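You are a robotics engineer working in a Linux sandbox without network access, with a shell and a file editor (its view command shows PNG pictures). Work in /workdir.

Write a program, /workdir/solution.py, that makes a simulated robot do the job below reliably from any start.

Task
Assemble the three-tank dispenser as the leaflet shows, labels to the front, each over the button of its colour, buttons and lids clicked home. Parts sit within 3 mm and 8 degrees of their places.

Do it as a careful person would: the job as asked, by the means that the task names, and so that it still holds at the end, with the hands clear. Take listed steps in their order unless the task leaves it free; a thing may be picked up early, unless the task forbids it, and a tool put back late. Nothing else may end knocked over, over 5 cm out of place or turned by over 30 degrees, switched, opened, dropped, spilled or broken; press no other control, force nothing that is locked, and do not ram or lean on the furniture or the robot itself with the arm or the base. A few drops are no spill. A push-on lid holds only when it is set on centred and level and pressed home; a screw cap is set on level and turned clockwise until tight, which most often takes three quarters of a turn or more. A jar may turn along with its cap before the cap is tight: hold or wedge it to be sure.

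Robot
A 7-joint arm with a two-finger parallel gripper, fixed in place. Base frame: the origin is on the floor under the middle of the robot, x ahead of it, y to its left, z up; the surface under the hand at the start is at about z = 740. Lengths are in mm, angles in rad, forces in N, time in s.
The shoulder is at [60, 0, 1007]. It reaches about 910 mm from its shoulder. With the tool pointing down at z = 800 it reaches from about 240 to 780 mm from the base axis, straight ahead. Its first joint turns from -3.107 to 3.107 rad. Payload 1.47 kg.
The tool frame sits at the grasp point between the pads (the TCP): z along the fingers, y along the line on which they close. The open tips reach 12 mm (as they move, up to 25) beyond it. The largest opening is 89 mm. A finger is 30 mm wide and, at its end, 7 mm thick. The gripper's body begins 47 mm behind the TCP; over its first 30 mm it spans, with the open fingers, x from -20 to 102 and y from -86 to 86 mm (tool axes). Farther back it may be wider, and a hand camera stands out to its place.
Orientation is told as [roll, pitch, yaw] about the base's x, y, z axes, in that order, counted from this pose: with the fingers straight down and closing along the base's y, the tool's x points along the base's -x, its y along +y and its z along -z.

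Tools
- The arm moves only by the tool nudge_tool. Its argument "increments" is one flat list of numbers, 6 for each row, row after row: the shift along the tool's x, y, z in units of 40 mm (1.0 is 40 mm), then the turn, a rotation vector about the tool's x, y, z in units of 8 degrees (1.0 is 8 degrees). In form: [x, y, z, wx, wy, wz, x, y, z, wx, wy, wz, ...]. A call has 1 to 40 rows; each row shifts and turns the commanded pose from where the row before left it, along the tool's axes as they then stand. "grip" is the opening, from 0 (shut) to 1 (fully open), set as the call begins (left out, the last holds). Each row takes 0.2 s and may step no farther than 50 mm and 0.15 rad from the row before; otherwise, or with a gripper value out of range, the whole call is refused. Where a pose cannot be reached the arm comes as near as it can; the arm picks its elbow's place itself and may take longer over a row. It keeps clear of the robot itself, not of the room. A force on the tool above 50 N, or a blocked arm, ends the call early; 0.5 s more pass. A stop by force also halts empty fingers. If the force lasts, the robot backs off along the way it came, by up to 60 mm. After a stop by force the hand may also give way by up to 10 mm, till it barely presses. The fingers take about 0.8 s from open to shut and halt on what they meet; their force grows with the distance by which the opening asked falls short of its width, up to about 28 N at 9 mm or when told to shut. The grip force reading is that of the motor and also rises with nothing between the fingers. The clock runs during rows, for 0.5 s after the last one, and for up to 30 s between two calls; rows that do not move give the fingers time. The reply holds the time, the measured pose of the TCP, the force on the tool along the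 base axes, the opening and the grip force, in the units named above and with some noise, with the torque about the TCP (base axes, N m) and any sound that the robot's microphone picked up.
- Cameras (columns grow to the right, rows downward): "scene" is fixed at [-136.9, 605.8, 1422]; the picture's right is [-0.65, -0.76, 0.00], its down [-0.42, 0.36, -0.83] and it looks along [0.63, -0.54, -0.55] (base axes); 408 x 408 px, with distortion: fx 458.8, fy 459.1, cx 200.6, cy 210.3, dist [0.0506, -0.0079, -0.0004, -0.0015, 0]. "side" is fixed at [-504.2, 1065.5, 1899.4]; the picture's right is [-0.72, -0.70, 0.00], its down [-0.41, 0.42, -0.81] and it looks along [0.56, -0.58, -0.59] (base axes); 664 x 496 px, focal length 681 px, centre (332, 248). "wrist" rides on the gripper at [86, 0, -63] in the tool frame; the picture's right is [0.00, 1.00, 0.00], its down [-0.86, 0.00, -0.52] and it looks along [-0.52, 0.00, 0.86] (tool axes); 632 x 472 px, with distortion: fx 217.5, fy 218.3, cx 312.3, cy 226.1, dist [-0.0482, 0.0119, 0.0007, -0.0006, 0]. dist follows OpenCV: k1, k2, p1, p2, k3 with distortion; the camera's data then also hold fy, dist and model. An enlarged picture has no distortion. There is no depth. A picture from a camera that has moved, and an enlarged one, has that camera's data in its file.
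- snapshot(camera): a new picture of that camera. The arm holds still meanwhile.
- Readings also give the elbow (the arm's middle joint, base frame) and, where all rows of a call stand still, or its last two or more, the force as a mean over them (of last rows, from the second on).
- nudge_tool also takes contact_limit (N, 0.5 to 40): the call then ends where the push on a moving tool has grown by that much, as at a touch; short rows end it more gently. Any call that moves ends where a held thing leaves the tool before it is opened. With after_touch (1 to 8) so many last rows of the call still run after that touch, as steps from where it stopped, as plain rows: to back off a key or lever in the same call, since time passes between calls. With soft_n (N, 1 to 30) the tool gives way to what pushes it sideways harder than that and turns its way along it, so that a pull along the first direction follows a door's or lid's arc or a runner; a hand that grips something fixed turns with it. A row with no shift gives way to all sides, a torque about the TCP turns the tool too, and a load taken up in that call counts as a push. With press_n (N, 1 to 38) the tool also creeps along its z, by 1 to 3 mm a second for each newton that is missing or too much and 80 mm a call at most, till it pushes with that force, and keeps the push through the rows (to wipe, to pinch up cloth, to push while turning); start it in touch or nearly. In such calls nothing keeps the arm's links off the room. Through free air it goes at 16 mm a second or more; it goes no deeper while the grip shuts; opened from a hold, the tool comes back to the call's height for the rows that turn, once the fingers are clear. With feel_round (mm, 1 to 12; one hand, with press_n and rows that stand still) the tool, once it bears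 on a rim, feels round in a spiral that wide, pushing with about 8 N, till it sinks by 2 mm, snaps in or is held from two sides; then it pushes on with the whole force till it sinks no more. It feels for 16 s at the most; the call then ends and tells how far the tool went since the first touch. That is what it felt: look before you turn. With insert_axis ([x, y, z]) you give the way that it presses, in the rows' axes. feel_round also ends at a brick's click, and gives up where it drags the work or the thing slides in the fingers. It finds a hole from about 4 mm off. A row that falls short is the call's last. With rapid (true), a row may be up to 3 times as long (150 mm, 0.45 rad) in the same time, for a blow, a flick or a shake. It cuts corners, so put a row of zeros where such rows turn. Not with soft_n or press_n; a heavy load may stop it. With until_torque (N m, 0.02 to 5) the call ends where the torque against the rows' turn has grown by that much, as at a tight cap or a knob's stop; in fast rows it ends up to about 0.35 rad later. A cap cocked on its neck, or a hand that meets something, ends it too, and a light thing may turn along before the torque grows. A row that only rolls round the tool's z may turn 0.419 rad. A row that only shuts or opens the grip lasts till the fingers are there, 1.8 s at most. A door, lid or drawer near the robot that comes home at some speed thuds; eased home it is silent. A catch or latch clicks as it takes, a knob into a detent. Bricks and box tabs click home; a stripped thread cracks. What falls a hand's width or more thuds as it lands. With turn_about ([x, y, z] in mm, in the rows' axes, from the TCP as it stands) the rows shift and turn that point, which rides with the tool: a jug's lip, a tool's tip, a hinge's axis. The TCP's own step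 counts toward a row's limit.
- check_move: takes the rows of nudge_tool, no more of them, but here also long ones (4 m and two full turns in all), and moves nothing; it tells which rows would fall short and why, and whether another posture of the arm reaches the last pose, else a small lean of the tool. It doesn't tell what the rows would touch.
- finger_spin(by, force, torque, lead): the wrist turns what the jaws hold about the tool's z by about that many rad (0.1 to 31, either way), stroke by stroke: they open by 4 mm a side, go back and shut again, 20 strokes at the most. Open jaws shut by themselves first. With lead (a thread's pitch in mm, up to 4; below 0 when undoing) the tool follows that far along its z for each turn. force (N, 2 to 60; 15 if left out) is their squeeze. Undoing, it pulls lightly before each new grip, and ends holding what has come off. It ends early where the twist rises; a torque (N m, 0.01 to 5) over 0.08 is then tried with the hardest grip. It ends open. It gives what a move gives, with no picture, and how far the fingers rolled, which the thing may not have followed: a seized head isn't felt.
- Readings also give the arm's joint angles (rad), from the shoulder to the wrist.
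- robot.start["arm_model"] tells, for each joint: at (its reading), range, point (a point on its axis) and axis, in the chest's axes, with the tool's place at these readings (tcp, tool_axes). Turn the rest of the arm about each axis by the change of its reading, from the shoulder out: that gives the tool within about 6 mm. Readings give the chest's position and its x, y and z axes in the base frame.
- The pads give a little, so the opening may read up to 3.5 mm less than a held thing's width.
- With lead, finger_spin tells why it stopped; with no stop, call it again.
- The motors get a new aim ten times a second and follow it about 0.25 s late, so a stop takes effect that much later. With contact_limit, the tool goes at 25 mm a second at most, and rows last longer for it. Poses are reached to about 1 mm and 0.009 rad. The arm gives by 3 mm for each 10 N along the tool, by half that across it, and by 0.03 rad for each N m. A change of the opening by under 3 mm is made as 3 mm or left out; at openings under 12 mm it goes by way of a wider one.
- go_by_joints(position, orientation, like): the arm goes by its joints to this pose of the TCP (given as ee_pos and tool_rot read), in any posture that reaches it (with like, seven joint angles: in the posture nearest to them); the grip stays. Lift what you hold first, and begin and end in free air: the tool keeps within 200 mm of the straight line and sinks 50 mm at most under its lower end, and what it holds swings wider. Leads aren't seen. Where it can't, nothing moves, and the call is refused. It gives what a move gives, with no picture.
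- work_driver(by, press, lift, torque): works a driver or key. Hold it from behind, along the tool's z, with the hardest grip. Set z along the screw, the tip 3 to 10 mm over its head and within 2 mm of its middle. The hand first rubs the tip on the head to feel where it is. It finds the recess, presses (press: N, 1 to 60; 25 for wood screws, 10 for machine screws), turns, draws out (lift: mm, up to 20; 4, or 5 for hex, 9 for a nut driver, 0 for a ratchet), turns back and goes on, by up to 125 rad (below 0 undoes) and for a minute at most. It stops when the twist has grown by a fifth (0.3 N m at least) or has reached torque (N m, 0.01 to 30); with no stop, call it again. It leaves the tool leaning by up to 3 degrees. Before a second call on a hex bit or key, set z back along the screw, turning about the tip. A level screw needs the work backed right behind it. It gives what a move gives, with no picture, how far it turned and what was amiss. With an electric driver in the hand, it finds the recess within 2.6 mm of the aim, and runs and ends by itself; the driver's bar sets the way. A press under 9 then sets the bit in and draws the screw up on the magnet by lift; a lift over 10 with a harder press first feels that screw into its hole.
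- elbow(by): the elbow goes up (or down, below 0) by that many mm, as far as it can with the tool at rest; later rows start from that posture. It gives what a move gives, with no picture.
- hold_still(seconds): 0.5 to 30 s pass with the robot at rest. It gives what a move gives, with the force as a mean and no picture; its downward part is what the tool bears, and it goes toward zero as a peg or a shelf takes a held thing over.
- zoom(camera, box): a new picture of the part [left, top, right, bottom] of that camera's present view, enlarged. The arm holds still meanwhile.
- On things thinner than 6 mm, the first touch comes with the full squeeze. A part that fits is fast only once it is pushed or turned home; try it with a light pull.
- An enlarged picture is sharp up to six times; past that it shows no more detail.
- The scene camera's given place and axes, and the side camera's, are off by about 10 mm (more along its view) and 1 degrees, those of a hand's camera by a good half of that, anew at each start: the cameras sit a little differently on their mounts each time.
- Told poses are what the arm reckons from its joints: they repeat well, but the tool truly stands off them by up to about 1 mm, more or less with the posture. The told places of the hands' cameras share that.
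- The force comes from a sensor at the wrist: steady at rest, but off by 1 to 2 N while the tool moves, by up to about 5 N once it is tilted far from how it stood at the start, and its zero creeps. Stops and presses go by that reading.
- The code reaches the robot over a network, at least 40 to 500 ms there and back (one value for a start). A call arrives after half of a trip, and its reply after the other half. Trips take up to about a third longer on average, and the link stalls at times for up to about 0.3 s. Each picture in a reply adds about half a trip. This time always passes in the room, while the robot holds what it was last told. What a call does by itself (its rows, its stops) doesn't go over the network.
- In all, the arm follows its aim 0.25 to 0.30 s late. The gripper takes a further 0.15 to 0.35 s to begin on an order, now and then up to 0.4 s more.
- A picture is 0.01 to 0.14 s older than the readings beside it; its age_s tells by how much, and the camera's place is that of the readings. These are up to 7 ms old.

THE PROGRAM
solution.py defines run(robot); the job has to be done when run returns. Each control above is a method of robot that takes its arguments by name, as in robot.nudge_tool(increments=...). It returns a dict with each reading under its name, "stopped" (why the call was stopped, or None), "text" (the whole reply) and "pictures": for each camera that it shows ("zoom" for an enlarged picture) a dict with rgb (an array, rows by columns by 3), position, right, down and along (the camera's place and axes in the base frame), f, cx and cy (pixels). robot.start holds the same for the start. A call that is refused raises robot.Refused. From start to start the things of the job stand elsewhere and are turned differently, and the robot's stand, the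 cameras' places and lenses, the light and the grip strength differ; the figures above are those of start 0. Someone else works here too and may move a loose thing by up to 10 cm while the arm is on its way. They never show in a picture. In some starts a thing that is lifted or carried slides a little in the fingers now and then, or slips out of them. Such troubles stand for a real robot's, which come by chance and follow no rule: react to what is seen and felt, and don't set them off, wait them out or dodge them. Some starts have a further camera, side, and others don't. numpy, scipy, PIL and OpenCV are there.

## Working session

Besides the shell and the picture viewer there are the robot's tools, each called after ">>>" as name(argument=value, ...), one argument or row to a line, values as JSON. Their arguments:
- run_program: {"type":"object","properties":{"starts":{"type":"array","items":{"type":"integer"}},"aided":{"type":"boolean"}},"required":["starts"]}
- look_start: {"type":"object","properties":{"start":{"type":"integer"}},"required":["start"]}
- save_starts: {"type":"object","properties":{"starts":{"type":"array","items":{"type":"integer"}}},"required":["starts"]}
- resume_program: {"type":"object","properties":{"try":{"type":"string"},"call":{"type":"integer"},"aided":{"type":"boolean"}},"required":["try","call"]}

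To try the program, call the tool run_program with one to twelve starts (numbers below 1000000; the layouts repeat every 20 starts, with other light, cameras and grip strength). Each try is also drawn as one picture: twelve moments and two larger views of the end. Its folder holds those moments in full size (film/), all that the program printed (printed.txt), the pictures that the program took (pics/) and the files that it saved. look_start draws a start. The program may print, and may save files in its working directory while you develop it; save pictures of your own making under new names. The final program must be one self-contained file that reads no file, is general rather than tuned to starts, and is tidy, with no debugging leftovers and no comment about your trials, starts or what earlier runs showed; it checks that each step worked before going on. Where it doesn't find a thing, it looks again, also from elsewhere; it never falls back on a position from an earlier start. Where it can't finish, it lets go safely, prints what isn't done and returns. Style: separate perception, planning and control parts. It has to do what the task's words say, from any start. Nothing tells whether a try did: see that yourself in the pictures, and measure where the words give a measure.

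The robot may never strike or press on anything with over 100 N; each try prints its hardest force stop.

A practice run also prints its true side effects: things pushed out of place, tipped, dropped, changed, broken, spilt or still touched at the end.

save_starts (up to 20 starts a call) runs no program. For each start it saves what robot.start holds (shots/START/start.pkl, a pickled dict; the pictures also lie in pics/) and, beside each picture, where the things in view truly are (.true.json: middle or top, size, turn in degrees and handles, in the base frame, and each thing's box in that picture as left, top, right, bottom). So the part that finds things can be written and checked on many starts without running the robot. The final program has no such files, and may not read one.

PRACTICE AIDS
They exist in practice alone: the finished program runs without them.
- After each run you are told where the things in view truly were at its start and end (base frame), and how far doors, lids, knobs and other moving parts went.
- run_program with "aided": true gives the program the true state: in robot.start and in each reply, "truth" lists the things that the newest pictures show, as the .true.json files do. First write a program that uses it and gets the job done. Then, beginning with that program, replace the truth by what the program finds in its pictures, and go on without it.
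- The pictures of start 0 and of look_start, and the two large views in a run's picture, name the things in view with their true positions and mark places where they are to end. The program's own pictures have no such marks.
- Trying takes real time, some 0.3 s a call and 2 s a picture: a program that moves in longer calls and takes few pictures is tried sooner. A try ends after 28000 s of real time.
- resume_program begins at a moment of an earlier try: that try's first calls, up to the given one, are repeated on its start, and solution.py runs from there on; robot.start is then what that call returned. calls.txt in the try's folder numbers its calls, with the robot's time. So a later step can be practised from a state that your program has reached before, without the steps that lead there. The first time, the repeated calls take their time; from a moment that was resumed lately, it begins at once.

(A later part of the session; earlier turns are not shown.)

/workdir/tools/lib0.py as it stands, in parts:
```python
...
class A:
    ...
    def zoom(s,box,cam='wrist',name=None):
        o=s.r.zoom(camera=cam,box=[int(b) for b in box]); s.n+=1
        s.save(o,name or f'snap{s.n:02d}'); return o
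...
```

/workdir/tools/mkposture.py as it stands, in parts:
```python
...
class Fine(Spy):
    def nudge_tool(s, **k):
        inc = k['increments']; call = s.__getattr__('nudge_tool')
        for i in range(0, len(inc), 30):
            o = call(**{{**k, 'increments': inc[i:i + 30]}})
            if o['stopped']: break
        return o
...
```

```bash
cd /workdir; cut -c1-230 runs/064_start66/log.txt; python3 - <<'E'
import numpy as np
L=[l.split() for l in open('/workdir/runs/063_start66/calls.txt')]
print(len(L), L[0], L[-1])
t=[float(l[1]) for l in L]
z=[i for i,l in enumerate(L) if l[3]=='zoom' and int(l[0])>48]
print([(L[i][0],L[i][1]) for i in z])
E
```

```text
49 [   0.8 -120.     0. ] 5  83.9 [502.2, -46.5, 898.9] [-0.1, 0.4, 0.1] [-0.04, -0.04, -0.01] 29.9 5.5  
50 [ 0.7 -0.4  0.1] 1  84.9 [501.9, -47.0, 898.7] [0.2, 0.4, 0.1] [-0.05, 0.01, 0.0] 29.9 6.1  
51 [ 0.5  0.  -0.1] 1  85.9 [501.1, -47.6, 898.7] [0.1, 0.3, -0.1] [-0.03, -0.01, 0.0] 29.9 5.2  
52 [-0.1  0.6 34.4] 3  87.3 [501.3, -47.0, 864.4] [0.0, 0.4, 0.9] [-0.07, 0.0, 0.01] 29.9 5.8  
53 [0. 0. 0.] 1 0.47297297297297297 88.9 [500.6, -46.7, 864.4] [0.3, 0.3, 0.3] [-0.03, 0.02, 0.0] 41.6 0.1  
54 [0. 0. 0.] 1 0.3153153153153153 90.3 [500.6, -46.7, 864.4] [0.3, 0.3, 0.4] [-0.04, 0.02, 0.01] 29.9 5.8  
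55 [ -0.6  -0.3 -34.4] 2  91.5 [500.9, -46.6, 899.5] [0.4, 0.6, 0.2] [-0.08, 0.04, -0.01] 29.9 5.7  
56 [-0.2 -0.3  0.5] 1  92.5 [502.0, -47.8, 897.9] [0.5, 0.3, 0.0] [-0.04, 0.05, 0.0] 29.9 6.1  
57 [ 0.6  0.6 -0.6] 1  93.5 [501.0, -46.9, 899.0] [0.3, 0.4, -0.1] [-0.05, 0.01, 0.0] 29.9 5.8  
58 [ -1.  120.5   0.2] 5  95.3 [500.3, 73.7, 899.1] [0.4, -0.1, 0.5] [0.01, 0.03, 0.0] 29.9 6.0  
59 [-1.2 -0.   0.2] 1  96.3 [501.9, 73.6, 899.2] [0.4, 0.3, 0.0] [-0.04, 0.05, 0.0] 29.9 5.8  
60 [0. 0. 4.] 3  97.7 [502.1, 73.9, 894.3] [0.2, 0.2, 0.1] [-0.03, 0.01, 0.0] 29.9 5.5  
61 [0.  0.  1.5] 3  99.1 [502.2, 74.0, 893.6] [0.2, 0.2, 0.4] [-0.02, 0.01, 0.0] 29.9 5.6  
62 [0.  0.  1.5] 3  100.5 [502.5, 74.1, 893.3] [-0.8, -0.2, 4.0] [-0.05, 0.07, 0.0] 29.9 5.5  
63 [0.  0.  1.5] 3  101.8 [502.5, 74.0, 891.9] [-1.0, -0.3, 4.7] [-0.09, 0.08, 0.0] 29.9 5.8  
64 [0.  0.  1.5] 3  103.3 [502.5, 74.1, 891.6] [-0.7, 0.6, 5.7] [-0.03, 0.06, 0.0] 29.9 5.3  
65 [0.  0.  1.5] 3  104.6 [502.4, 74.1, 890.8] [-0.8, 0.2, 7.4] [-0.07, 0.12, 0.0] 30.8 7.4  
66 [0.  0.  1.5] 3  106.0 [502.5, 74.5, 889.0] [-1.4, 0.2, 7.5] [-0.03, 0.1, 0.01] 30.8 7.9  
67 [0.  0.  1.5] 3  107.4 [502.3, 74.2, 888.0] [-2.2, -0.3, 9.4] [-0.04, 0.13, 0.0] 30.8 8.1  
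68 [0.  0.  1.5] 3  108.8 [502.3, 74.3, 887.4] [-2.9, -0.5, 10.6] [-0.04, 0.14, 0.0] 30.8 7.7  
69 [  0.3  -1.3 -11.4] 2  110.1 [501.9, 72.7, 893.9] [0.1, 0.3, -0.1] [-0.03, -0.02, -0.01] 27.5 0.1 stopped in row 2: the held thing left the tool; the commanded pose is now the measured one thud
671 ['1', '0.2', 's', 'snapshot'] ['671', '874.8', 's', 'zoom']
[('74', '114.3'), ('173', '241.6'), ('198', '273.0'), ('296', '398.3'), ('322', '430.6'), ('424', '558.9'), ('451', '592.3'), ('548', '717.0'), ('574', '750.8'), ('671', '874.8')]
```

```bash
cd /workdir && python3 - <<'E'
L=[l.split() for l in open('/workdir/runs/063_start66/calls.txt')]
t=[float(l[1]) for l in L]
print(' '.join(f"{L[i][0]}:{t[i]-t[i-1]:.1f}" for i in range(450,575)))
E
ls runs/063_start66/film runs/063_start66/pics | head -40
```

```text
451:0.3 452:1.9 453:1.0 454:1.0 455:1.4 456:1.0 457:1.4 458:1.5 459:1.2 460:1.0 461:1.0 462:1.8 463:1.0 464:1.0 465:1.3 466:1.4 467:1.6 468:1.4 469:1.4 470:1.4 471:1.4 472:1.5 473:1.3 474:1.2 475:1.0 476:1.0 477:1.8 478:1.0 479:1.0 480:1.5 481:1.0 482:1.5 483:1.4 484:1.3 485:1.0 486:1.0 487:1.8 488:1.1 489:1.4 490:1.4 491:1.4 492:1.4 493:1.5 494:1.4 495:1.4 496:1.4 497:1.4 498:1.2 499:1.0 500:1.1 501:1.8 502:1.0 503:1.0 504:1.4 505:1.0 506:1.0 507:1.5 508:1.4 509:1.2 510:1.8 511:1.0 512:1.0 513:1.4 514:1.4 515:1.4 516:1.5 517:1.4 518:1.4 519:1.4 520:1.4 521:1.4 522:1.4 523:1.0 524:1.0 525:1.8 526:1.0 527:1.0 528:1.3 529:1.0 530:1.4 531:1.4 532:1.2 533:1.8 534:1.1 535:0.9 536:1.4 537:1.4 538:1.4 539:1.4 540:1.4 541:1.4 542:1.4 543:1.4 544:1.4 545:1.2 546:1.1 547:0.9 548:0.3 549:2.7 550:1.8 551:0.9 552:1.5 553:1.0 554:1.0 555:1.4 556:1.4 557:1.2 558:1.0 559:1.8 560:1.0 561:1.0 562:1.4 563:1.4 564:1.4 565:1.4 566:1.4 567:1.4 568:1.4 569:1.4 570:1.4 571:1.2 572:1.0 573:1.0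 574:0.3 575:1.9
runs/063_start66/film:
00_0s.png
01_43s.png
02_84s.png
03_117s.png
04_165s.png
05_228s.png
06_282s.png
07_391s.png
08_536s.png
09_660s.png
10_772s.png
11_875s.png

runs/063_start66/pics:
092_zoom.json
092_zoom.png
205_zoom.json
205_zoom.png
232_zoom.json
232_zoom.png
337_zoom.json
337_zoom.png
364_zoom.json
364_zoom.png
471_zoom.json
471_zoom.png
499_zoom.json
499_zoom.png
600_zoom.json
600_zoom.png
627_zoom.json
627_zoom.png
727_zoom.json
727_zoom.png
```

```bash
cd /workdir && cat > /tmp/rx_head.py <<'E'
import numpy as np, itertools
class Lost(Exception): pass
def run(robot):
    try: _run(robot)
    except Lost as e: print("LOST", e)
def _run(robot):
    rng = np.random.default_rng(SEED); log = open("log.txt", "w")
    st = {"o": robot.start, "n": 48}
    def nud(**k):
        st["o"] = o = robot.nudge_tool(**k); st["n"] += 1
        print(st["n"], np.round(np.reshape(k["increments"], (-1, 6)).sum(0)[:3] * 40, 1), len(k["increments"]) // 6, k.get("grip", ""), o["t"], o["ee_pos"], o["force"], o["moment"], o["finger_gap"], o["grip_force"], o["stopped"] or "", o.get("heard", ""), o.get("stops so far", ""), file=log, flush=True)
        return o
    def grip(g): return nud(increments=[0.0] * 6, grip=g / 88.8)
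    def go(x=0, y=0, z=0, n=1, rest=0, **k): return nud(increments=[-x / 40 / n, y / 40 / n, -z / 40 / n, 0, 0, 0] * n + [0.0] * 6 * rest, **k)
    def to(p, n=1, tries=2):
        for i in range(tries):
            d = np.array(p) - st["o"]["ee_pos"]
            if np.linalg.norm(d) < 0.5: break
            go(*(d if i == 0 else 0.7 * d), n=n if i == 0 else 1)
    def ring():
        st["n"] += 1; o = robot.zoom(camera="wrist", box=[240, 190, 390, 302]); p = np.array(st["o"]["ee_pos"])
        t = min([t for t in o["truth"] if "ring" in t["name"]] or [dict(centre=[0, 0, 0], tilt=0)], key=lambda t: np.linalg.norm(t["centre"] - p))
        return t["centre"], t["tilt"]
    top = np.array([500.8, 74.5, 898.4])
E
cat > /tmp/rx_body.py <<'E'
    for k, (rep, mode, asked) in enumerate(itertools.product(range(5), ("feel", "free"), (None, 25, 0))):
        if asked is not None: grip(asked)
        off = rng.uniform(-1.2, 1.2, 2); to(top + [*off, 0], 1, 3); g = st["o"]["finger_gap"]
        o = go(z=-8, n=6, contact_limit=2.0) if mode == "feel" else go(z=-4.5, n=2)
        at = np.round(o["ee_pos"] - top, 1); grip(41); c, tilt = ring()
        print(mode, asked, g, at, "stop" if o["stopped"] else "", c, tilt, "" if c[2] < 856 else "<<<<<")
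        if np.linalg.norm(np.array(c[:2]) - top[:2]) > 10: raise Lost(st["n"])
        if c[2] > 856:
            to(top + [0, 0, 12], 1, 1); grip(17); go(z=-27, n=12, contact_limit=6.0); print("   pressed", st["o"]["ee_pos"], ring()); to(top, 2, 1); grip(41)
        to(top + [0, 0, -22.5], 2, 3); grip(27.5); o = go(z=22.5, n=10)
        if o["stopped"] or o["finger_gap"] < 29: raise Lost((st["n"], o["stopped"], o.get("stops so far")))
E
(echo "SEED = 1"; cat /tmp/rx_head.py /tmp/rx_body.py) > solution.py
```

```text
(no output)
```

>>> resume_program(
  try="062_start66",
  call=48,
  aided=true,
)

```text
start 66: the program ran to its end; ended at 236 s after 115 calls; force stops 0; side effects: triple seal0 on the floor; picture: runs/065_start66/film.png
truly, at the start (base frame, mm): drip tray middle [398.0, 239.0, 752.0], turned -93.0 degrees; valve middle [586.0, -33.0, 770.0], turned 86.0 degrees; seal ring middle [527.0, 283.0, 744.0], turned 166.0 degrees; green label tank middle [627.0, 348.0, 785.0], turned -61.0 degrees; valve middle [521.0, -356.0, 770.0], turned -84.0 degrees; seal ring middle [647.0, 80.0, 744.0], turned -80.0 degrees; yellow label tank middle [622.0, 184.0, 785.0], turned -93.0 degrees; valve middle [344.0, -486.0, 770.0], turned -148.0 degrees; seal ring middle [326.0, 17.0, 744.0], turned -147.0 degrees; pink label tank middle [619.0, 441.0, 785.0], turned -172.0 degrees; green push button middle [334.0, -270.0, 753.0], turned -121.0 degrees; tank lid middle [505.0, -223.0, 752.0], turned -131.0 degrees; yellow push button middle [290.0, -373.0, 753.0], turned -95.0 degrees; tank lid middle [438.0, -314.0, 752.0], turned -91.0 degrees; pink push button middle [330.0, -67.0, 753.0], turned -95.0 degrees; tank lid middle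 [454.0, -382.0, 752.0], turned -93.0 degrees
truly, at the end (base frame, mm): drip tray middle [398.0, 239.0, 752.0], turned -93.0 degrees; valve middle [586.0, -33.0, 770.0], turned 86.0 degrees; seal ring middle [121.0, 120.0, 332.0], turned 82.0 degrees; green label tank middle [627.0, 348.0, 785.0], turned -61.0 degrees; valve middle [521.0, -356.0, 770.0], turned -84.0 degrees; seal ring middle [647.0, 80.0, 744.0], turned -80.0 degrees; yellow label tank middle [622.0, 184.0, 785.0], turned -93.0 degrees; valve middle [500.0, 75.0, 838.0], turned -50.0 degrees; seal ring middle [326.0, 17.0, 744.0], turned -147.0 degrees; pink label tank middle [619.0, 441.0, 785.0], turned -172.0 degrees; green push button middle [334.0, -270.0, 753.0], turned -121.0 degrees; tank lid middle [505.0, -223.0, 752.0], turned -131.0 degrees; yellow push button middle [290.0, -373.0, 753.0], turned -95.0 degrees; tank lid middle [438.0, -314.0, 752.0], turned -91.0 degrees; pink push button middle [330.0, -67.0, 753.0], turned -95.0 degrees; tank lid middle [454.0, -382.0, 752.0], turned -93.0 degrees
feel None 29.9 [-0.6  0.9 -6.2] stop [501.0, 75.0, 866.0] 21 <<<<<
   pressed [500.9, 74.3, 883.8] ([500.0, 75.0, 854.0], 0)
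feel 25 31.2 [-0.8  1.5 -6.1] stop [500.0, 76.0, 867.0] 21 <<<<<
   pressed [500.8, 74.3, 884.2] ([500.0, 76.0, 854.0], 0)
feel 0 31.2 [-0.1  0.  -7.6]  [500.0, 75.0, 854.0] 0 
free None 31.2 [ 1.1 -0.3 -4.9]  [500.0, 74.0, 866.0] 20 <<<<<
   pressed [500.8, 74.3, 883.8] ([501.0, 74.0, 854.0], 0)
free 25 30.8 [ 0.  -1.2 -4.3]  [500.0, 74.0, 865.0] 15 <<<<<
   pressed [500.6, 74.8, 884.2] ([500.0, 74.0, 854.0], 0)
free 0 30.8 [ 0.9  0.1 -4.1]  [500.0, 74.0, 854.0] 0 
feel None 31.2 [-0.3  0.7 -6.7] stop [500.0, 74.0, 854.0] 0 
feel 25 31.2 [-0.5  0.  -8. ]  [500.0, 74.0, 854.0] 0 
feel 0 30.8 [-0.8 -0.4 -8.3]  [499.0, 74.0, 854.0] 0 
LOST (163, 'stopped in row 10: the held thing left the tool; the commanded pose is now the measured one', None)
```

```bash
cd /workdir && tail -4 runs/065_start66/log.txt | cut -c1-200 && cat > /tmp/rx_body.py <<'E'
    rest = top + [-0.8, -120, 0]
    for k in range(22):
        to(rest, 4, 1); to(rest + [0, 0, -34.5], 2, 1); grip(41); grip(27); to(rest, 2, 1)
        off = rng.uniform(-1.5, 1.5, 2); to(top + [*off, 0], 4, 3); g = st["o"]["finger_gap"]
        o = go(z=-9, n=6, contact_limit=2.0)
        at = np.round(o["ee_pos"] - top, 1); grip(41); c, tilt = ring()
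        print(k, g, at, "stop" if o["stopped"] else "", o["finger_gap"], c, tilt, end=" ")
        if np.linalg.norm(np.array(c[:2]) - top[:2]) > 10: raise Lost(st["n"])
        if c[2] > 856:
            to(top + [0, 0, 12], 1, 1); grip(17); go(z=-27, n=11, contact_limit=5.0); print("pressed", st["o"]["ee_pos"][2], ring(), end=""); to(top, 2, 1); grip(41)
        print()
        to(top + [0, 0, -22.5], 2, 3); grip(27); o = go(z=30, n=1)
        if o["stopped"] or o["finger_gap"] < 28.5: raise Lost(("pull-off", st["n"], o["stopped"], o.get("stops so far")))
E
(echo "SEED = 2"; cat /tmp/rx_head.py /tmp/rx_body.py) > solution.py
```

```text
159 [0. 0. 0.] 1 0.4617117117117117 230.5 [500.0, 74.1, 890.1] [0.1, 0.5, 0.2] [-0.07, -0.01, 0.0] 41.1 0.1   
161 [-0.8  0.4 14.2] 2  232.2 [500.9, 74.8, 876.2] [0.4, 0.3, 0.4] [-0.02, 0.02, 0.01] 41.1 0.1   
162 [0. 0. 0.] 1 0.3096846846846847 233.6 [500.9, 74.8, 876.3] [0.2, 0.4, 0.6] [-0.03, 0.0, 0.01] 30.8 9.2   
163 [  0.    0.  -22.5] 10  236.1 [500.3, 74.0, 896.1] [0.2, 0.4, 0.1] [-0.05, 0.02, -0.01] 27.3 0.0 stopped in row 10: the held thing left the tool; the commanded pose is now the measured one thud 
```

>>> resume_program(
  try="062_start66",
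  call=48,
  aided=true,
)

```text
start 66: the program ran to its end; ended at 403 s after 251 calls; force stops 0; side effects: triple seal0 is still touched; picture: runs/066_start66/film.png
truly, at the start (base frame, mm): drip tray middle [398.0, 239.0, 752.0], turned -93.0 degrees; valve middle [586.0, -33.0, 770.0], turned 86.0 degrees; seal ring middle [527.0, 283.0, 744.0], turned 166.0 degrees; green label tank middle [627.0, 348.0, 785.0], turned -61.0 degrees; valve middle [521.0, -356.0, 770.0], turned -84.0 degrees; seal ring middle [647.0, 80.0, 744.0], turned -80.0 degrees; yellow label tank middle [622.0, 184.0, 785.0], turned -93.0 degrees; valve middle [344.0, -486.0, 770.0], turned -148.0 degrees; seal ring middle [326.0, 17.0, 744.0], turned -147.0 degrees; pink label tank middle [619.0, 441.0, 785.0], turned -172.0 degrees; green push button middle [334.0, -270.0, 753.0], turned -121.0 degrees; tank lid middle [505.0, -223.0, 752.0], turned -131.0 degrees; yellow push button middle [290.0, -373.0, 753.0], turned -95.0 degrees; tank lid middle [438.0, -314.0, 752.0], turned -91.0 degrees; pink push button middle [330.0, -67.0, 753.0], turned -95.0 degrees; tank lid middle [454.0, -382.0, 752.0], turned -93.0 degrees
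truly, at the end (base frame, mm): drip tray middle [398.0, 239.0, 752.0], turned -93.0 degrees; valve middle [586.0, -33.0, 770.0], turned 86.0 degrees; seal ring middle [508.0, 74.0, 898.0], turned 180.0 degrees; green label tank middle [627.0, 348.0, 785.0], turned -61.0 degrees; valve middle [521.0, -356.0, 770.0], turned -84.0 degrees; seal ring middle [647.0, 80.0, 744.0], turned -80.0 degrees; yellow label tank middle [622.0, 184.0, 785.0], turned -93.0 degrees; valve middle [501.0, 75.0, 838.0], turned -56.0 degrees; seal ring middle [326.0, 17.0, 744.0], turned -147.0 degrees; pink label tank middle [619.0, 441.0, 785.0], turned -172.0 degrees; green push button middle [334.0, -270.0, 753.0], turned -121.0 degrees; tank lid middle [505.0, -223.0, 752.0], turned -131.0 degrees; yellow push button middle [290.0, -373.0, 753.0], turned -95.0 degrees; tank lid middle [438.0, -314.0, 752.0], turned -91.0 degrees; pink push button middle [330.0, -67.0, 753.0], turned -95.0 degrees; tank lid middle [454.0, -382.0, 752.0], turned -93.0 degrees
0 29.7 [-0.4 -0.4 -3. ] stop 29.7 [501.0, 76.0, 854.0] 0 
1 29.7 [ 0.7 -0.6 -6.5] stop 29.7 [500.0, 74.0, 854.0] 0 
2 30.4 [ 0.3  0.4 -8.1]  30.4 [501.0, 75.0, 854.0] 0 
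3 29.9 [-0.9 -1.5 -6.5] stop 31.2 [500.0, 73.0, 866.0] 21 pressed 883.1 ([500.0, 74.0, 854.0], 0)
4 29.9 [-0.4  1.  -6.2] stop 29.9 [499.0, 75.0, 866.0] 19 pressed 883.1 ([499.0, 75.0, 854.0], 0)
5 30.8 [ 0.8 -1.  -5.7] stop 30.8 [500.0, 74.0, 866.0] 19 pressed 883.1 ([500.0, 74.0, 854.0], 0)
6 30.8 [ 0.6  0.3 -6.9] stop 31.7 [500.0, 75.0, 854.0] 0 
7 30.4 [-0.2  0.2 -9.3]  31.2 [499.0, 75.0, 854.0] 0 
8 30.4 [ 1.8  0.9 -4.8] stop 30.4 [502.0, 76.0, 867.0] 39 pressed 902.0 ([503.0, 76.0, 867.0], 37)
9 29.7 [-0.1 -0.6 -5.1] stop 29.7 [497.0, 74.0, 867.0] 31 pressed 900.6 ([498.0, 74.0, 867.0], 27)
10 29.9 [ 0.2 -0.1 -5. ] stop 29.9 [505.0, 74.0, 865.0] 58 pressed 902.7 ([506.0, 74.0, 866.0], 57)
11 30.4 [ 2.   1.1 -6.6] stop 30.4 [497.0, 76.0, 867.0] 38 pressed 901.5 ([497.0, 76.0, 867.0], 33)
12 30.4 [-0.8  1.5 -4.4] stop 30.4 [505.0, 77.0, 865.0] 59 pressed 902.1 ([505.0, 77.0, 865.0], 59)
LOST ('pull-off', 299, None, None)
```

```bash
cd /workdir && for r in runs/04[6-9]* runs/050* runs/043* runs/033* runs/032*; do echo == $r; ls $r | grep -v "^p0\|state" | tr '\n' ' '; head -c 900 $r/printed.txt; done; sed -n '/def thread_ring/,/return short/p' src_v7/70_job.py
```

```text
== runs/046_start52
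calls.txt film film.png pics printed.txt solution.py {'stopped': None, 't': 580.0, 'ee_pos': [595.9, -235.3, 900.0], 'tool_rot': [-0.009, 0.01, -0.004], 'force': [0.0, 0.2, 0.3], 'mean force': [-0.01, 0.13, 0.3], 'moment': [-0.02, 0.0, 0.02], 'finger_gap': 29.6, 'grip_force': 11.9, "joints allow a turn about the tool's z of": [0.873, -5.934]}
[('valve', [600.0, -235.0, 838.0], 133.0, 0), ('seal ring', [599.0, -156.0, 854.0], 84.0, 0), ('valve', [599.0, -75.0, 838.0], 146.0, 0), ('seal ring', [597.0, -235.0, 879.0], -37.0, 0), ('valve', [599.0, -156.0, 838.0], -79.0, 0), ('seal ring', [599.0, -75.0, 854.0], 15.0, 0)]
== runs/047_start52
calls.txt film film.png pics printed.txt solution.py {'stopped': "stopped in row 7: the force on the tool changed by as much as was asked; the commanded pose now lies on the row's line, as far along as the tool got", 't': 582.1, 'ee_pos': [596.4, -235.6, 892.9], 'tool_rot': [-0.009, 0.01, -0.004], 'force': [0.3, 0.5, 0.2], 'moment': [-0.05, 0.03, 0.02], 'finger_gap': 24.8, 'grip_force': 0.2, "joints allow a turn about the tool's z of": [0.873, -5.934], 'heard': 'thud', 'stopped in row 7': "the force on the tool changed by as much as was asked; the commanded pose now lies on the row's line, as far along as the tool got"}
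[('valve', [599.0, -235.0, 838.0], -72.0, 0), ('seal ring', [599.0, -156.0, 854.0], 84.0, 0), ('valve', [599.0, -75.0, 838.0], 146.0, 0), ('seal ring', [9.0, -260.0, 404.0], 97.0, 79), ('valve', [599.0, -156.0, 838.0], -79.0, 0), ('seal ring', [599.0, -75.0, 854.0], 15.0, 0)]
== runs/048_start52
calls.txt film film.png pics printed.txt solution.py [597.2, -234.9, 908.9] [-0.009, 0.005, -0.004] 28.1
[('valve', [600.0, -235.0, 838.0], 133.0, 0), ('seal ring', [599.0, -156.0, 854.0], 84.0, 0), ('valve', [599.0, -75.0, 838.0], 146.0, 0), ('seal ring', [598.0, -235.0, 887.0], -37.0, 0), ('valve', [599.0, -156.0, 838.0], -79.0, 0), ('seal ring', [599.0, -75.0, 854.0], 15.0, 0)]
== runs/049_start52
calls.txt film film.png pics printed.txt solution.py [596.4, -235.5, 896.0] [0.21, 0.18, 0.28] [-0.02, 0.03, 0.01] 29.6 11.9  [([597.0, -236.0, 875.0], 0)]
[596.4, -235.4, 896.1] [0.16, 0.23, 0.26] [-0.02, 0.03, 0.01] 29.6 11.8  [([597.0, -236.0, 875.0], 0)]
[596.3, -235.2, 894.3] [0.08, 0.18, 0.1] [-0.02, 0.01, 0.02] 29.6 11.6  [([597.0, -236.0, 873.0], 0)]
[596.3, -235.3, 893.2] [-0.09, 0.29, 0.35] [-0.02, -0.02, 0.01] 29.6 11.9  [([597.0, -236.0, 872.0], 0)]
[596.5, -235.3, 892.8] [0.07, 0.2, 1.38] [-0.02, -0.06, 0.02] 29.6 12.0  [([597.0, -236.0, 872.0], 0)]
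[596.6, -235.3, 892.7] [-0.09, 0.38, 2.62] [-0.02, -0.07, 0.02] 29.6 12.2  [([598.0, -236.0, 872.0], 0)]
[596.8, -235.3, 892.4] [-0.06, 0.53, 3.82] [-0.03, -0.07, 0.02] 29.6 11.3  [([598.0, -236.0, 871.0], 0)]
[597.5, -235.3, 891.5] [-0.17, 0.79, 4.56] [0.01, -0.07, 0.02] 29.6 12.1  [([598.0, -236.0, 870.0], 2)]
[597.3, -235.2, 891.4] [1.21, 0.34, 4.97] [-0.02, -0.08, 0.01] 29.6 11== runs/050_start52
calls.txt film film.png pics printed.txt solution.py (3, 0) [([600.0, -236.0, 879.0], 0)] 16.1/-0.2 14.7/-0.1 12.8/0.0 11.9/0.1 9.7/0.3 8.9/0.3 31.6 [([600.0, -236.0, 863.0], 0)]
(2, 0) [([599.0, -236.0, 879.0], 0)] 15.5/-0.4 14.5/-0.1 12.2/0.0 11.4/0.2 9.5/0.5 8.7/0.4 31.6 [([599.0, -236.0, 863.0], 0)]
(4, 0) [([601.0, -236.0, 879.0], 0)] 16.1/0.3 16.0/2.4 15.9/5.8 15.7/7.5 31.6 [([601.0, -236.0, 870.0], 1)]
(3, 1.2) [([600.0, -234.0, 879.0], 1)] 15.4/-0.2 14.3/-0.1 12.4/-0.1 11.2/0.1 9.1/-0.2 8.3/-0.4 31.6 [([600.0, -235.0, 862.0], 1)]
(1.2, 0) [([598.0, -235.0, 879.0], 4)] 16.9/0.3 16.9/1.9 16.4/4.3 11.9/0.9 10.7/0.6 9.8/0.7 7.7/0.3 31.6 [([599.0, -236.0, 862.0], 2)]
(4.8, 0) [([602.0, -235.0, 879.0], 2)] 16.6/0.2 16.5/1.8 15.4/3.8 15.3/5.7 15.2/7.2 31.6 [([602.0, -236.0, 869.0], 5)]
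(3, -2) [([600.0, -237.0, 879.0], 5)] 16.1/0.5 16.1/2.2 16.0/5.5 15.6/6.8 31.6 [([600.0, -237.0, 870.0], 4)]
(0.5, 0) [([597.0, -236.0, 880.0], 5)] 16.8/0.== runs/043_start42
cal.pkl calls.txt film film.png log.txt pics printed.txt solution.py 10 done
== runs/033_start42
cal.pkl calls.txt film film.png log.txt p1001.pkl p1010.pkl p1012.pkl p1016.pkl p1018.pkl p1021.pkl p1030.pkl p1032.pkl p1036.pkl p1038.pkl p1041.pkl p1051.pkl p1053.pkl p1056.pkl p1058.pkl p1061.pkl p1070.pkl p1072.pkl p1075.pkl p1077.pkl p1080.pkl p1089.pkl p1091.pkl p1094.pkl p1096.pkl p1099.pkl p1108.pkl p1110.pkl p1113.pkl p1115.pkl p1118.pkl p1127.pkl p1129.pkl p1132.pkl p1134.pkl p1137.pkl p1146.pkl p1148.pkl p1152.pkl p1154.pkl p1157.pkl p1166.pkl p1168.pkl p1171.pkl p1173.pkl p1176.pkl p1185.pkl p1187.pkl p1190.pkl p1192.pkl p1195.pkl p1204.pkl p1206.pkl p1209.pkl p1211.pkl p1214.pkl p1223.pkl p1225.pkl p1228.pkl p1230.pkl p1233.pkl p1243.pkl p1245.pkl p1250.pkl p1252.pkl p1255.pkl p1264.pkl p1266.pkl p1269.pkl p1271.pkl p1274.pkl p1283.pkl p1285.pkl p1290.pkl p1292.pkl p1295.pkl p1304.pkl p1306.pkl p1309.pkl p1311.pkl p1314.pkl p1323.pkl p1325.pkl p1328.pkl p1330.pkl p1333.pkl p1342.pkl p1344.pkl p1347.pkl p1349.pkl p1352.pkl p1361.pkl p1363.pkl p1366.pkl p1368.pkl p1371.pkl p1380.pkl p1382.pkl p1385.pkl p1387.pkl p1390.pkl p1399.pkl p1401.pkl p1405.pkl p1407.pkl p1410.pkl p1419.pkl p1421.pkl p1424.pkl p1426.pkl p1429.pkl p1439.pkl p1441.pkl p1444.pkl p1446.pkl p1449.pkl p1458.pkl p1460.pkl p1463.pkl p1465.pkl p1468.pkl p1477.pkl p1479.pkl p1482.pkl p1484.pkl p1487.pkl p1496.pkl p1498.pkl p1501.pkl p1503.pkl p1506.pkl p1515.pkl p1517.pkl p1521.pkl p1523.pkl p1526.pkl p1535.pkl p1537.pkl p1540.pkl p1542.pkl p1545.pkl p1554.pkl p1556.pkl p1559.pkl p1561.pkl p1564.pkl p1573.pkl p1575.pkl p1578.pkl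 p1580.pkl p1583.pkl p1592.pkl p1594.pkl p1597.pkl p1599.pkl p1602.pkl p1611.pkl p1613.pkl p1616.pkl p1618.pkl p1621.pkl p1631.pkl p1633.pkl p1636.pkl p1638.pkl p1641.pkl p1650.pkl p1652.pkl p1655.pkl p1657.pkl p1660.pkl p1669.pkl p1671.pkl p1674.pkl p1676.pkl p1679.pkl p1688.pkl p1690.pkl p1693.pkl p1695.pkl p1698.pkl p1707.pkl p1709.pkl p1712.pkl p1714.pkl p1717.pkl p1726.pkl p1728.pkl p1731.pkl p1733.pkl p1736.pkl p1745.pkl p1747.pkl p1750.pkl p1752.pkl p1755.pkl p1764.pkl p1766.pkl p1770.pkl p1772.pkl p1775.pkl p1784.pkl p1786.pkl p1789.pkl p1791.pkl p1794.pkl p1803.pkl p1805.pkl p1808.pkl p1810.pkl p1813.pkl p1823.pkl p1825.pkl p1828.pkl p1830.pkl p1833.pkl p1842.pkl p1844.pkl p1847.pkl p1849.pkl p1852.pkl p1861.pkl p1863.pkl p1866.pkl p1868.pkl p1871.pkl p1880.pkl p1882.pkl p1885.pkl p1887.pkl p1890.pkl p1899.pkl p1901.pkl p1904.pkl p1906.pkl p1909.pkl p1918.pkl p1920.pkl p1923.pkl p1925.pkl p1928.pkl p1937.pkl p1939.pkl p1942.pkl p1944.pkl p1947.pkl p1956.pkl p1958.pkl p1961.pkl p1963.pkl p1966.pkl p1975.pkl p1977.pkl p1980.pkl p1982.pkl p1985.pkl p1994.pkl p1996.pkl p1999.pkl p2001.pkl p2004.pkl p2014.pkl p2016.pkl p2019.pkl p2021.pkl p2024.pkl p2033.pkl p2035.pkl p2038.pkl p2040.pkl p2043.pkl p2052.pkl p2054.pkl p2057.pkl p2059.pkl p2062.pkl p2071.pkl p2073.pkl p2076.pkl p2078.pkl p2081.pkl p2090.pkl p2092.pkl p2095.pkl p2097.pkl p2100.pkl p2109.pkl p2111.pkl p2115.pkl p2117.pkl p2120.pkl p2129.pkl p2131.pkl p2134.pkl p2136.pkl p2139.pkl p2148.pkl p2150.pkl p2153.pkl p2155.pkl p2158.pkl p2167.pkl p2169.pkl p2172.pkl p2174.pkl p2177.pkl p2186.pkl p2188.pkl p2191.pkl p2193.pkl p2196.pkl p2206.pkl p2208.pkl p2211.pkl p2213.pkl p2216.pkl p2225.pkl p2227.pkl p2230.pkl p2232.pkl p2235.pkl p2244.pkl p2246.pkl p2249.pkl p2251.pkl p2254.pkl p2263.pkl p2265.pkl p2269.pkl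 p2271.pkl p2274.pkl p2283.pkl p2285.pkl p2288.pkl p2290.pkl p2293.pkl p2302.pkl p2304.pkl p2307.pkl p2309.pkl p2312.pkl p2321.pkl p2323.pkl p2326.pkl p2328.pkl p2331.pkl p2340.pkl p2342.pkl p2346.pkl p2348.pkl p2351.pkl p2360.pkl p2362.pkl p2365.pkl p2367.pkl p2370.pkl p2379.pkl p2381.pkl p2384.pkl p2386.pkl p2389.pkl p2406.pkl p2408.pkl p2411.pkl p2413.pkl p2416.pkl p2421.pkl p2436.pkl p2445.pkl p2447.pkl p2450.pkl p2452.pkl p2455.pkl p2468.pkl p2473.pkl p2475.pkl p2480.pkl p2482.pkl p2485.pkl p2502.pkl p2508.pkl p2510.pkl p2514.pkl p2516.pkl p2519.pkl p2531.pkl p2536.pkl p2538.pkl p2541.pkl p2543.pkl p2546.pkl p2555.pkl p2557.pkl p2560.pkl p2562.pkl p2565.pkl p2574.pkl p2576.pkl p2580.pkl p2582.pkl p2585.pkl p2594.pkl p2596.pkl p2600.pkl p2602.pkl p2605.pkl p2614.pkl p2616.pkl p2619.pkl p2621.pkl p2624.pkl p2633.pkl p2635.pkl p2638.pkl p2640.pkl p2643.pkl p2652.pkl p2654.pkl p2658.pkl p2660.pkl p2663.pkl p2672.pkl p2674.pkl p2677.pkl p2679.pkl p2682.pkl p2691.pkl p2693.pkl p2696.pkl p2698.pkl p2701.pkl p2710.pkl p2712.pkl p2716.pkl p2718.pkl p2721.pkl p2731.pkl p2733.pkl p2736.pkl p2738.pkl p2741.pkl p2750.pkl p2752.pkl p2755.pkl p2757.pkl p2760.pkl p2769.pkl p2771.pkl p2774.pkl p2776.pkl p2779.pkl p2788.pkl p2790.pkl p2793.pkl p2795.pkl p2798.pkl p2807.pkl p2809.pkl p2812.pkl p2814.pkl p2817.pkl p2826.pkl p2828.pkl p2831.pkl p2833.pkl p2836.pkl p2845.pkl p2847.pkl p2850.pkl p2852.pkl p2855.pkl p2864.pkl p2866.pkl p2869.pkl p2871.pkl p2874.pkl p2883.pkl p2885.pkl p2888.pkl p2890.pkl p2893.pkl p2902.pkl p2904.pkl p2907.pkl p2909.pkl p2912.pkl p2922.pkl p2924.pkl p2927.pkl p2929.pkl p2932.pkl p2941.pkl p2943.pkl p2947.pkl p2949.pkl p2952.pkl p2961.pkl p2963.pkl p2966.pkl p2968.pkl p2971.pkl p2980.pkl p2982.pkl p2985.pkl p2987.pkl p2990.pkl p2999.pkl p3001.pkl p3004.pkl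 p3006.pkl p3009.pkl p3018.pkl p3020.pkl p3023.pkl p3025.pkl p3028.pkl p3037.pkl p3039.pkl p3042.pkl p3044.pkl p3047.pkl p3056.pkl p3058.pkl p3061.pkl p3063.pkl p3066.pkl p3075.pkl p3077.pkl p3080.pkl p3082.pkl p3085.pkl p3094.pkl p3096.pkl p3099.pkl p3101.pkl p3104.pkl p3112.pkl p3115.pkl p3118.pkl p3124.pkl p3127.pkl pics printed.txt solution.py Not done: tray, right ring, right tank, right lid
== runs/033_start43
cal.pkl calls.txt film film.png log.txt pics printed.txt solution.py The dispenser is assembled.
== runs/032_start40
calls.txt film film.png pics printed.txt solution.py The dispenser is assembled.
== runs/032_start41
calls.txt film film.png pics printed.txt solution.py The dispenser is assembled.
== runs/032_start42
calls.txt film film.png pics printed.txt solution.py Not done: right ring, middle tank, right tank, middle lid, right lid
== runs/032_start43
calls.txt film film.png pics printed.txt solution.py The dispenser is assembled.
== runs/032_start44
calls.txt film film.png pics printed.txt solution.py The dispenser is assembled.
== runs/032_start45
calls.txt film film.png pics printed.txt solution.py The dispenser is assembled.
    def thread_ring(self, home, unloaded):
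        """Lowers the ring down its pin, from where it slides home by itself. Tells whether it is on.

        The grip is eased first: squeezed hard between the fingers and the pin, a ring can spring off.
        """
        arm = self.arm

        def short():
            return (arm.pose - home)[2, 3]
        arm.ease_grip(self.width - 5.5)
        LOG("  eased", arm.asked_gap, arm.gap)
        if not self.holding("ring"):
            return False
        arm.feel(shift(z=THREADED - short()) @ arm.aim, 8.0, 2.5)
        LOG("  felt", (arm.pose - home)[:3, 3], arm.gap, arm.force - unloaded)
        for _ in range(5):
            if short() < THREADED + 4 or not self.holding("ring") or arm.push(-UP, 2.5, unloaded) > 14:
                break
        arm.relax(unloaded)
        LOG("  threaded", (arm.pose - home)[:3, 3], arm.gap)
        return short() < 13
```

```bash
cd /workdir && cat > /tmp/rx_body.py <<'E'
    rest = top + [-0.8, -120, 0]; shelf = np.zeros(3)
    for k in range(26):
        to(rest, 4, 1); to(rest + [0, 0, -33.5], 2, 1); grip(44); c, tilt = ring()
        if tilt > 5 or abs(c[2] - 842) > 2: raise Lost(("shelf", c, tilt))
        to([c[0], c[1], rest[2] - 34.5], 1, 2); grip(27); to(rest, 2, 1)
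        off = rng.uniform(-1.6, 1.6, 2); to(top + [*off, 2], 4, 1); to(top + [*off, -3], 1, 3); o = st["o"]; g = o["finger_gap"]
        at = np.round(o["ee_pos"] - top, 1); grip(41); c, tilt = ring()
        print(k, g, at, c, tilt, end=" ")
        if np.linalg.norm(np.array(c[:2]) - top[:2]) > 10: raise Lost(st["n"])
        if c[2] > 856:
            to(top + [0, 0, 14], 1, 1); grip(17); o = go(z=-30, n=12, contact_limit=5.0); fs = []
            while o["ee_pos"][2] > 885 and len(fs) < 12 and (not fs or fs[-1] < 26):
                o = go(z=-3, rest=2); fs.append(round(o["mean force"][2]))
            c, tilt = ring(); print("pressed", o["ee_pos"][2], fs, c, tilt, o.get("stops so far", ""), end=""); to(top + [0, 0, 8], 2, 1); grip(41)
        print()
        to(top + [0, 0, -22.5 if c[2] < 856 else -11], 2, 2); grip(27); o = go(z=30, n=1)
        if o["stopped"] or o["finger_gap"] < 28.5: raise Lost(("pull-off", st["n"], o["stopped"], o.get("stops so far")))
E
(echo "SEED = 3"; cat /tmp/rx_head.py /tmp/rx_body.py) > solution.py
```

```text
(no output)
```

>>> resume_program(
  try="062_start66",
  call=48,
  aided=true,
)

```text
start 66: the program ran to its end; ended at 148 s after 52 calls; force stops 0; side effects: none; picture: runs/067_start66/film.png
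truly, at the start (base frame, mm): drip tray middle [398.0, 239.0, 752.0], turned -93.0 degrees; valve middle [586.0, -33.0, 770.0], turned 86.0 degrees; seal ring middle [527.0, 283.0, 744.0], turned 166.0 degrees; green label tank middle [627.0, 348.0, 785.0], turned -61.0 degrees; valve middle [521.0, -356.0, 770.0], turned -84.0 degrees; seal ring middle [647.0, 80.0, 744.0], turned -80.0 degrees; yellow label tank middle [622.0, 184.0, 785.0], turned -93.0 degrees; valve middle [344.0, -486.0, 770.0], turned -148.0 degrees; seal ring middle [326.0, 17.0, 744.0], turned -147.0 degrees; pink label tank middle [619.0, 441.0, 785.0], turned -172.0 degrees; green push button middle [334.0, -270.0, 753.0], turned -121.0 degrees; tank lid middle [505.0, -223.0, 752.0], turned -131.0 degrees; yellow push button middle [290.0, -373.0, 753.0], turned -95.0 degrees; tank lid middle [438.0, -314.0, 752.0], turned -91.0 degrees; pink push button middle [330.0, -67.0, 753.0], turned -95.0 degrees; tank lid middle [454.0, -382.0, 752.0], turned -93.0 degrees
truly, at the end (base frame, mm): drip tray middle [398.0, 239.0, 752.0], turned -93.0 degrees; valve middle [586.0, -33.0, 770.0], turned 86.0 degrees; seal ring middle [390.0, 848.0, 744.0], turned -94.0 degrees; green label tank middle [627.0, 348.0, 785.0], turned -61.0 degrees; valve middle [521.0, -356.0, 770.0], turned -84.0 degrees; seal ring middle [647.0, 80.0, 744.0], turned -80.0 degrees; yellow label tank middle [622.0, 184.0, 785.0], turned -93.0 degrees; valve middle [501.0, 74.0, 838.0], turned -58.0 degrees; seal ring middle [326.0, 17.0, 744.0], turned -147.0 degrees; pink label tank middle [619.0, 441.0, 785.0], turned -172.0 degrees; green push button middle [334.0, -270.0, 753.0], turned -121.0 degrees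; tank lid middle [505.0, -223.0, 752.0], turned -131.0 degrees; yellow push button middle [290.0, -373.0, 753.0], turned -95.0 degrees; tank lid middle [438.0, -314.0, 752.0], turned -91.0 degrees; pink push button middle [330.0, -67.0, 753.0], turned -95.0 degrees; tank lid middle [454.0, -382.0, 752.0], turned -93.0 degrees
0 29.7 [-1.3  0.2 -3.3] [500.0, 74.0, 865.0] 13 pressed 882.9 [] [500.0, 75.0, 854.0] 0 
1 29.7 [ 1.5  0.  -3.6] [502.0, 74.0, 867.0] 29 pressed 900.2 [7, 15, 21, 28] [502.0, 75.0, 867.0] 29 
LOST ('pull-off', 100, None, None)
```

```bash
cd /workdir && tail -6 runs/067_start66/log.txt | cut -c1-200; echo; tail -5 runs/066_start66/log.txt | cut -c1-200; echo; sed -n 1,48p runs/066_start66/log.txt | cut -c1-150
```

```text
95 [-0.4 -0.9 -6.2] 2  140.5 [500.6, 74.3, 898.1] [-1.0, -0.1, 3.9] [0.01, 0.07, 0.0] 17.6 0.0 stopped in row 2: the held thing left the tool; the commanded pose is now the measured one  
96 [0. 0. 0.] 1 0.4617117117117117 142.8 [500.7, 74.2, 898.1] [0.3, 0.1, 0.1] [0.0, 0.03, 0.0] 41.6 0.1  thud 
97 [-0.1  0.3 10.7] 2  144.0 [501.3, 74.8, 886.3] [0.4, 0.2, 0.2] [-0.01, 0.02, 0.0] 41.6 0.0   
98 [ 0.4 -0.2 -0.8] 1  145.1 [500.4, 74.0, 886.6] [0.3, 0.2, 0.2] [-0.02, 0.02, 0.0] 41.6 0.1   
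99 [0. 0. 0.] 1 0.30405405405405406 146.5 [500.3, 74.1, 886.6] [0.5, 0.2, 0.2] [-0.03, 0.05, 0.0] 26.4 0.1   
100 [  0.   0. -30.] 1  147.5 [500.3, 74.8, 916.8] [0.5, 0.3, 0.2] [-0.03, 0.05, 0.01] 26.4 0.2   

295 [ 0.1 -0.3 26.1] 2  398.7 [500.5, 73.3, 871.6] [-0.1, 0.1, -0.1] [0.01, -0.04, 0.01] 40.7 0.0   
296 [-0.2  0.8 -3. ] 1  399.7 [501.6, 73.8, 875.0] [0.0, 0.5, -0.2] [-0.05, -0.02, 0.01] 40.7 0.0   
297 [ 0.6  0.5 -0.6] 1  400.7 [500.4, 74.6, 875.8] [0.0, 0.5, 0.0] [-0.05, -0.02, 0.01] 40.7 0.2   
298 [0. 0. 0.] 1 0.30405405405405406 402.1 [500.6, 75.7, 876.0] [-0.2, 3.2, 0.3] [0.0, -0.03, 0.02] 27.9 2.0   
299 [  0.   0. -30.] 1  403.1 [500.1, 73.6, 905.4] [0.4, 0.0, -0.4] [0.0, 0.03, 0.0] 28.4 2.9   

49 [   2.  -118.5    0.4] 4  82.2 [501.3, -44.8, 898.3] [0.2, 0.4, 0.1] [-0.03, 0.0, -0.01] 29.9 6.1   
50 [ 1.3 -0.7 34.4] 2  83.3 [499.7, -46.4, 864.2] [0.0, -0.1, 2.2] [-0.07, 0.03, 0.0] 29.9 5.7   
51 [0. 0. 0.] 1 0.4617117117117117 85.0 [499.6, -46.4, 864.1] [0.3, 0.2, 0.2] [-0.02, 0.01, -0.01] 40.7 0.1   
52 [0. 0. 0.] 1 0.30405405405405406 86.3 [499.6, -46.4, 864.2] [0.4, 0.3, 0.3] [-0.04, 0.03, 0.0] 29.7 6.8   
53 [ -0.4   0.9 -34.2] 2  87.5 [500.0, -45.0, 898.9] [0.1, 0.6, 0.2] [-0.06, -0.01, 0.0] 29.7 7.7   
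54 [-1.000e-01  1.189e+02  5.000e-01] 4  89.2 [498.5, 73.4, 897.3] [0.6, -0.6, -0.2] [0.05, 0.07, 0.0] 29.7 7.9   
55 [-1.1  0.3 -0.8] 1  90.2 [499.4, 74.2, 898.0] [0.3, 0.3, 0.0] [-0.04, 0.02, -0.01] 29.7 7.5   
56 [-0.5 -0.2 -0.3] 1  91.2 [500.1, 73.7, 899.0] [0.0, 0.3, 0.1] [-0.04, -0.02, -0.01] 29.7 7.5   
57 [0. 0. 9.] 6  92.9 [500.4, 74.1, 895.4] [0.3, 0.2, -0.1] [-0.01, 0.02, 0.0] 29.7 7.4 stopped in row 5: the force on the tool changed by as much as 
58 [0. 0. 0.] 1 0.4617117117117117 94.3 [500.5, 74.0, 895.4] [0.1, 0.2, 0.2] [-0.02, -0.01, 0.0] 41.6 0.0   
60 [-0.3  0.5 19.5] 2  95.9 [500.8, 74.0, 876.0] [0.4, 0.3, 0.5] [-0.05, 0.04, 0.0] 41.6 0.0   
61 [0.  0.4 0.1] 1  96.9 [500.8, 73.9, 876.0] [0.2, 0.1, 0.2] [-0.02, 0.01, 0.0] 41.6 0.1   
62 [0.  0.4 0.1] 1  97.9 [500.8, 73.9, 876.0] [0.2, 0.2, 0.3] [-0.04, 0.0, 0.0] 41.6 0.1   
63 [0. 0. 0.] 1 0.30405405405405406 99.5 [500.9, 74.1, 875.9] [0.2, 0.1, 0.2] [-0.01, 0.01, 0.0] 31.7 12.3   
64 [  0.   0. -30.] 1  100.5 [500.8, 74.3, 905.3] [0.4, 0.2, -0.1] [-0.03, 0.04, -0.02] 31.7 11.8   
65 [   0.8 -119.8    6.9] 4  102.2 [500.9, -45.7, 898.9] [0.3, 0.3, 0.0] [-0.05, 0.03, -0.01] 31.2 10.9   
66 [ 0.9  0.2 35. ] 2  103.4 [500.7, -44.8, 863.6] [-0.1, 0.6, 0.1] [-0.07, -0.03, 0.0] 31.2 10.8   
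67 [0. 0. 0.] 1 0.4617117117117117 104.8 [500.7, -45.1, 863.8] [0.6, 0.3, 0.1] [-0.03, 0.05, 0.0] 41.6 0.0   
68 [0. 0. 0.] 1 0.30405405405405406 106.2 [500.7, -45.1, 863.9] [0.3, 0.4, 0.5] [-0.02, 0.0, 0.0] 29.7 7.8   
69 [  0.7  -0.4 -34.5] 2  107.3 [500.0, -45.9, 898.9] [0.0, -0.1, 0.0] [0.02, -0.02, 0.0] 29.7 8.0   
70 [ -1.7 119.2   0.5] 4  108.9 [499.7, 72.8, 897.3] [0.5, 0.2, -0.2] [-0.03, 0.03, 0.0] 29.7 7.8   
71 [-1.4  0.3 -0.8] 1  109.9 [501.3, 73.5, 898.1] [0.5, 0.0, 0.3] [0.02, 0.04, -0.01] 29.7 8.0   
72 [-0.3 -0.2 -0.2] 1  110.9 [501.6, 73.6, 898.1] [0.1, 0.5, 0.1] [-0.06, 0.0, -0.01] 29.7 7.9   
73 [0. 0. 9.] 6  113.0 [501.5, 73.9, 891.9] [0.3, 0.3, 0.6] [-0.05, 0.04, 0.0] 29.7 8.1 stopped in row 6: the force on the tool changed by as much as 
74 [0. 0. 0.] 1 0.4617117117117117 114.4 [501.5, 73.9, 891.9] [0.4, 0.1, 0.3] [-0.02, 0.04, 0.0] 41.1 0.1   
76 [ 0.7  0.6 16. ] 2  116.0 [501.1, 75.0, 875.9] [0.3, 0.3, 0.3] [-0.03, 0.02, 0.0] 41.1 0.1   
77 [ 0.2 -0.4  0. ] 1  117.0 [501.3, 74.0, 876.0] [0.2, 0.0, 0.3] [0.01, 0.0, -0.01] 41.6 0.0   
78 [0.4 0.4 0.1] 1  118.0 [501.3, 74.0, 876.0] [0.1, 0.2, 0.3] [-0.03, -0.03, -0.01] 41.6 0.0   
79 [0. 0. 0.] 1 0.30405405405405406 119.6 [500.5, 74.8, 875.9] [0.1, 0.2, 0.2] [-0.01, -0.01, 0.0] 31.7 10.8   
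80 [  0.   0. -30.] 1  120.6 [500.9, 74.7, 906.4] [0.4, 0.4, 0.1] [-0.05, 0.02, 0.0] 31.7 0.1   
81 [   0.9 -120.2    8. ] 4  122.3 [501.5, -45.6, 898.0] [0.1, 0.6, -0.1] [-0.06, -0.02, 0.01] 31.7 10.6   
82 [ 1.5  0.1 34.1] 2  123.5 [500.0, -45.7, 863.9] [0.0, 0.3, 0.5] [-0.03, -0.02, -0.01] 31.7 11.3   
83 [0. 0. 0.] 1 0.4617117117117117 124.9 [499.8, -45.7, 863.9] [0.0, 0.3, 0.2] [-0.03, -0.01, 0.01] 40.7 0.1   
84 [0. 0. 0.] 1 0.30405405405405406 126.3 [499.8, -45.7, 863.9] [0.1, 0.2, 0.4] [-0.01, 0.01, 0.01] 30.4 8.0   
85 [ -0.2   0.2 -34.5] 2  127.5 [499.6, -45.5, 898.5] [0.2, 0.1, 0.1] [-0.01, 0.01, 0.0] 30.4 7.6   
86 [-1.500e+00  1.207e+02  1.000e-01] 4  129.1 [500.4, 75.4, 897.8] [0.6, -0.2, 0.3] [0.03, 0.05, 0.0] 30.4 7.6   
87 [-0.5 -0.2 -0.4] 1  130.1 [500.1, 75.6, 897.8] [0.3, 0.2, 0.1] [-0.03, 0.03, 0.0] 30.4 7.7   
88 [-0.7 -0.3 -0.4] 1  131.1 [500.7, 74.8, 898.8] [0.3, 0.3, 0.2] [-0.03, 0.03, 0.0] 30.4 8.7   
89 [0. 0. 9.] 6  133.1 [501.1, 74.9, 890.3] [0.1, 0.0, 0.0] [0.01, -0.01, 0.0] 30.4 7.6   
90 [0. 0. 0.] 1 0.4617117117117117 134.5 [501.1, 74.9, 890.3] [0.2, 0.1, 0.3] [0.0, 0.02, 0.01] 40.7 0.1   
92 [ 0.3 -0.4 14.4] 2  136.2 [500.5, 74.8, 875.3] [0.5, 0.2, 0.1] [-0.02, 0.06, 0.0] 40.7 0.1   
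93 [-0.2 -0.2 -0.4] 1  137.2 [500.7, 74.7, 875.6] [0.0, 0.1, 0.3] [-0.01, -0.02, 0.0] 40.7 0.1   
94 [0. 0. 0.] 1 0.30405405405405406 138.6 [501.4, 74.1, 875.6] [0.4, 0.1, 0.2] [-0.01, 0.03, 0.0] 31.7 10.9   
95 [  0.   0. -30.] 1  139.6 [500.8, 73.9, 906.4] [0.1, 0.2, 0.0] [-0.02, -0.01, 0.0] 31.7 11.1   
96 [   0.8 -119.4    8. ] 4  141.2 [501.9, -44.8, 898.1] [0.4, 0.5, 0.0] [-0.07, 0.04, 0.0] 31.7 10.8   
97 [ 1.9 -0.7 34.2] 2  142.4 [500.4, -45.7, 863.9] [0.3, 0.3, 0.3] [-0.04, 0.04, -0.01] 31.7 11.2   
98 [0. 0. 0.] 1 0.4617117117117117 143.8 [500.3, -45.9, 864.0] [0.2, 0.2, 0.3] [-0.01, 0.02, -0.01] 40.7 0.1   
99 [0. 0. 0.] 1 0.30405405405405406 145.2 [500.3, -45.9, 864.0] [0.3, 0.3, 0.4] [-0.03, 0.03, -0.01] 29.9 7.7   
```

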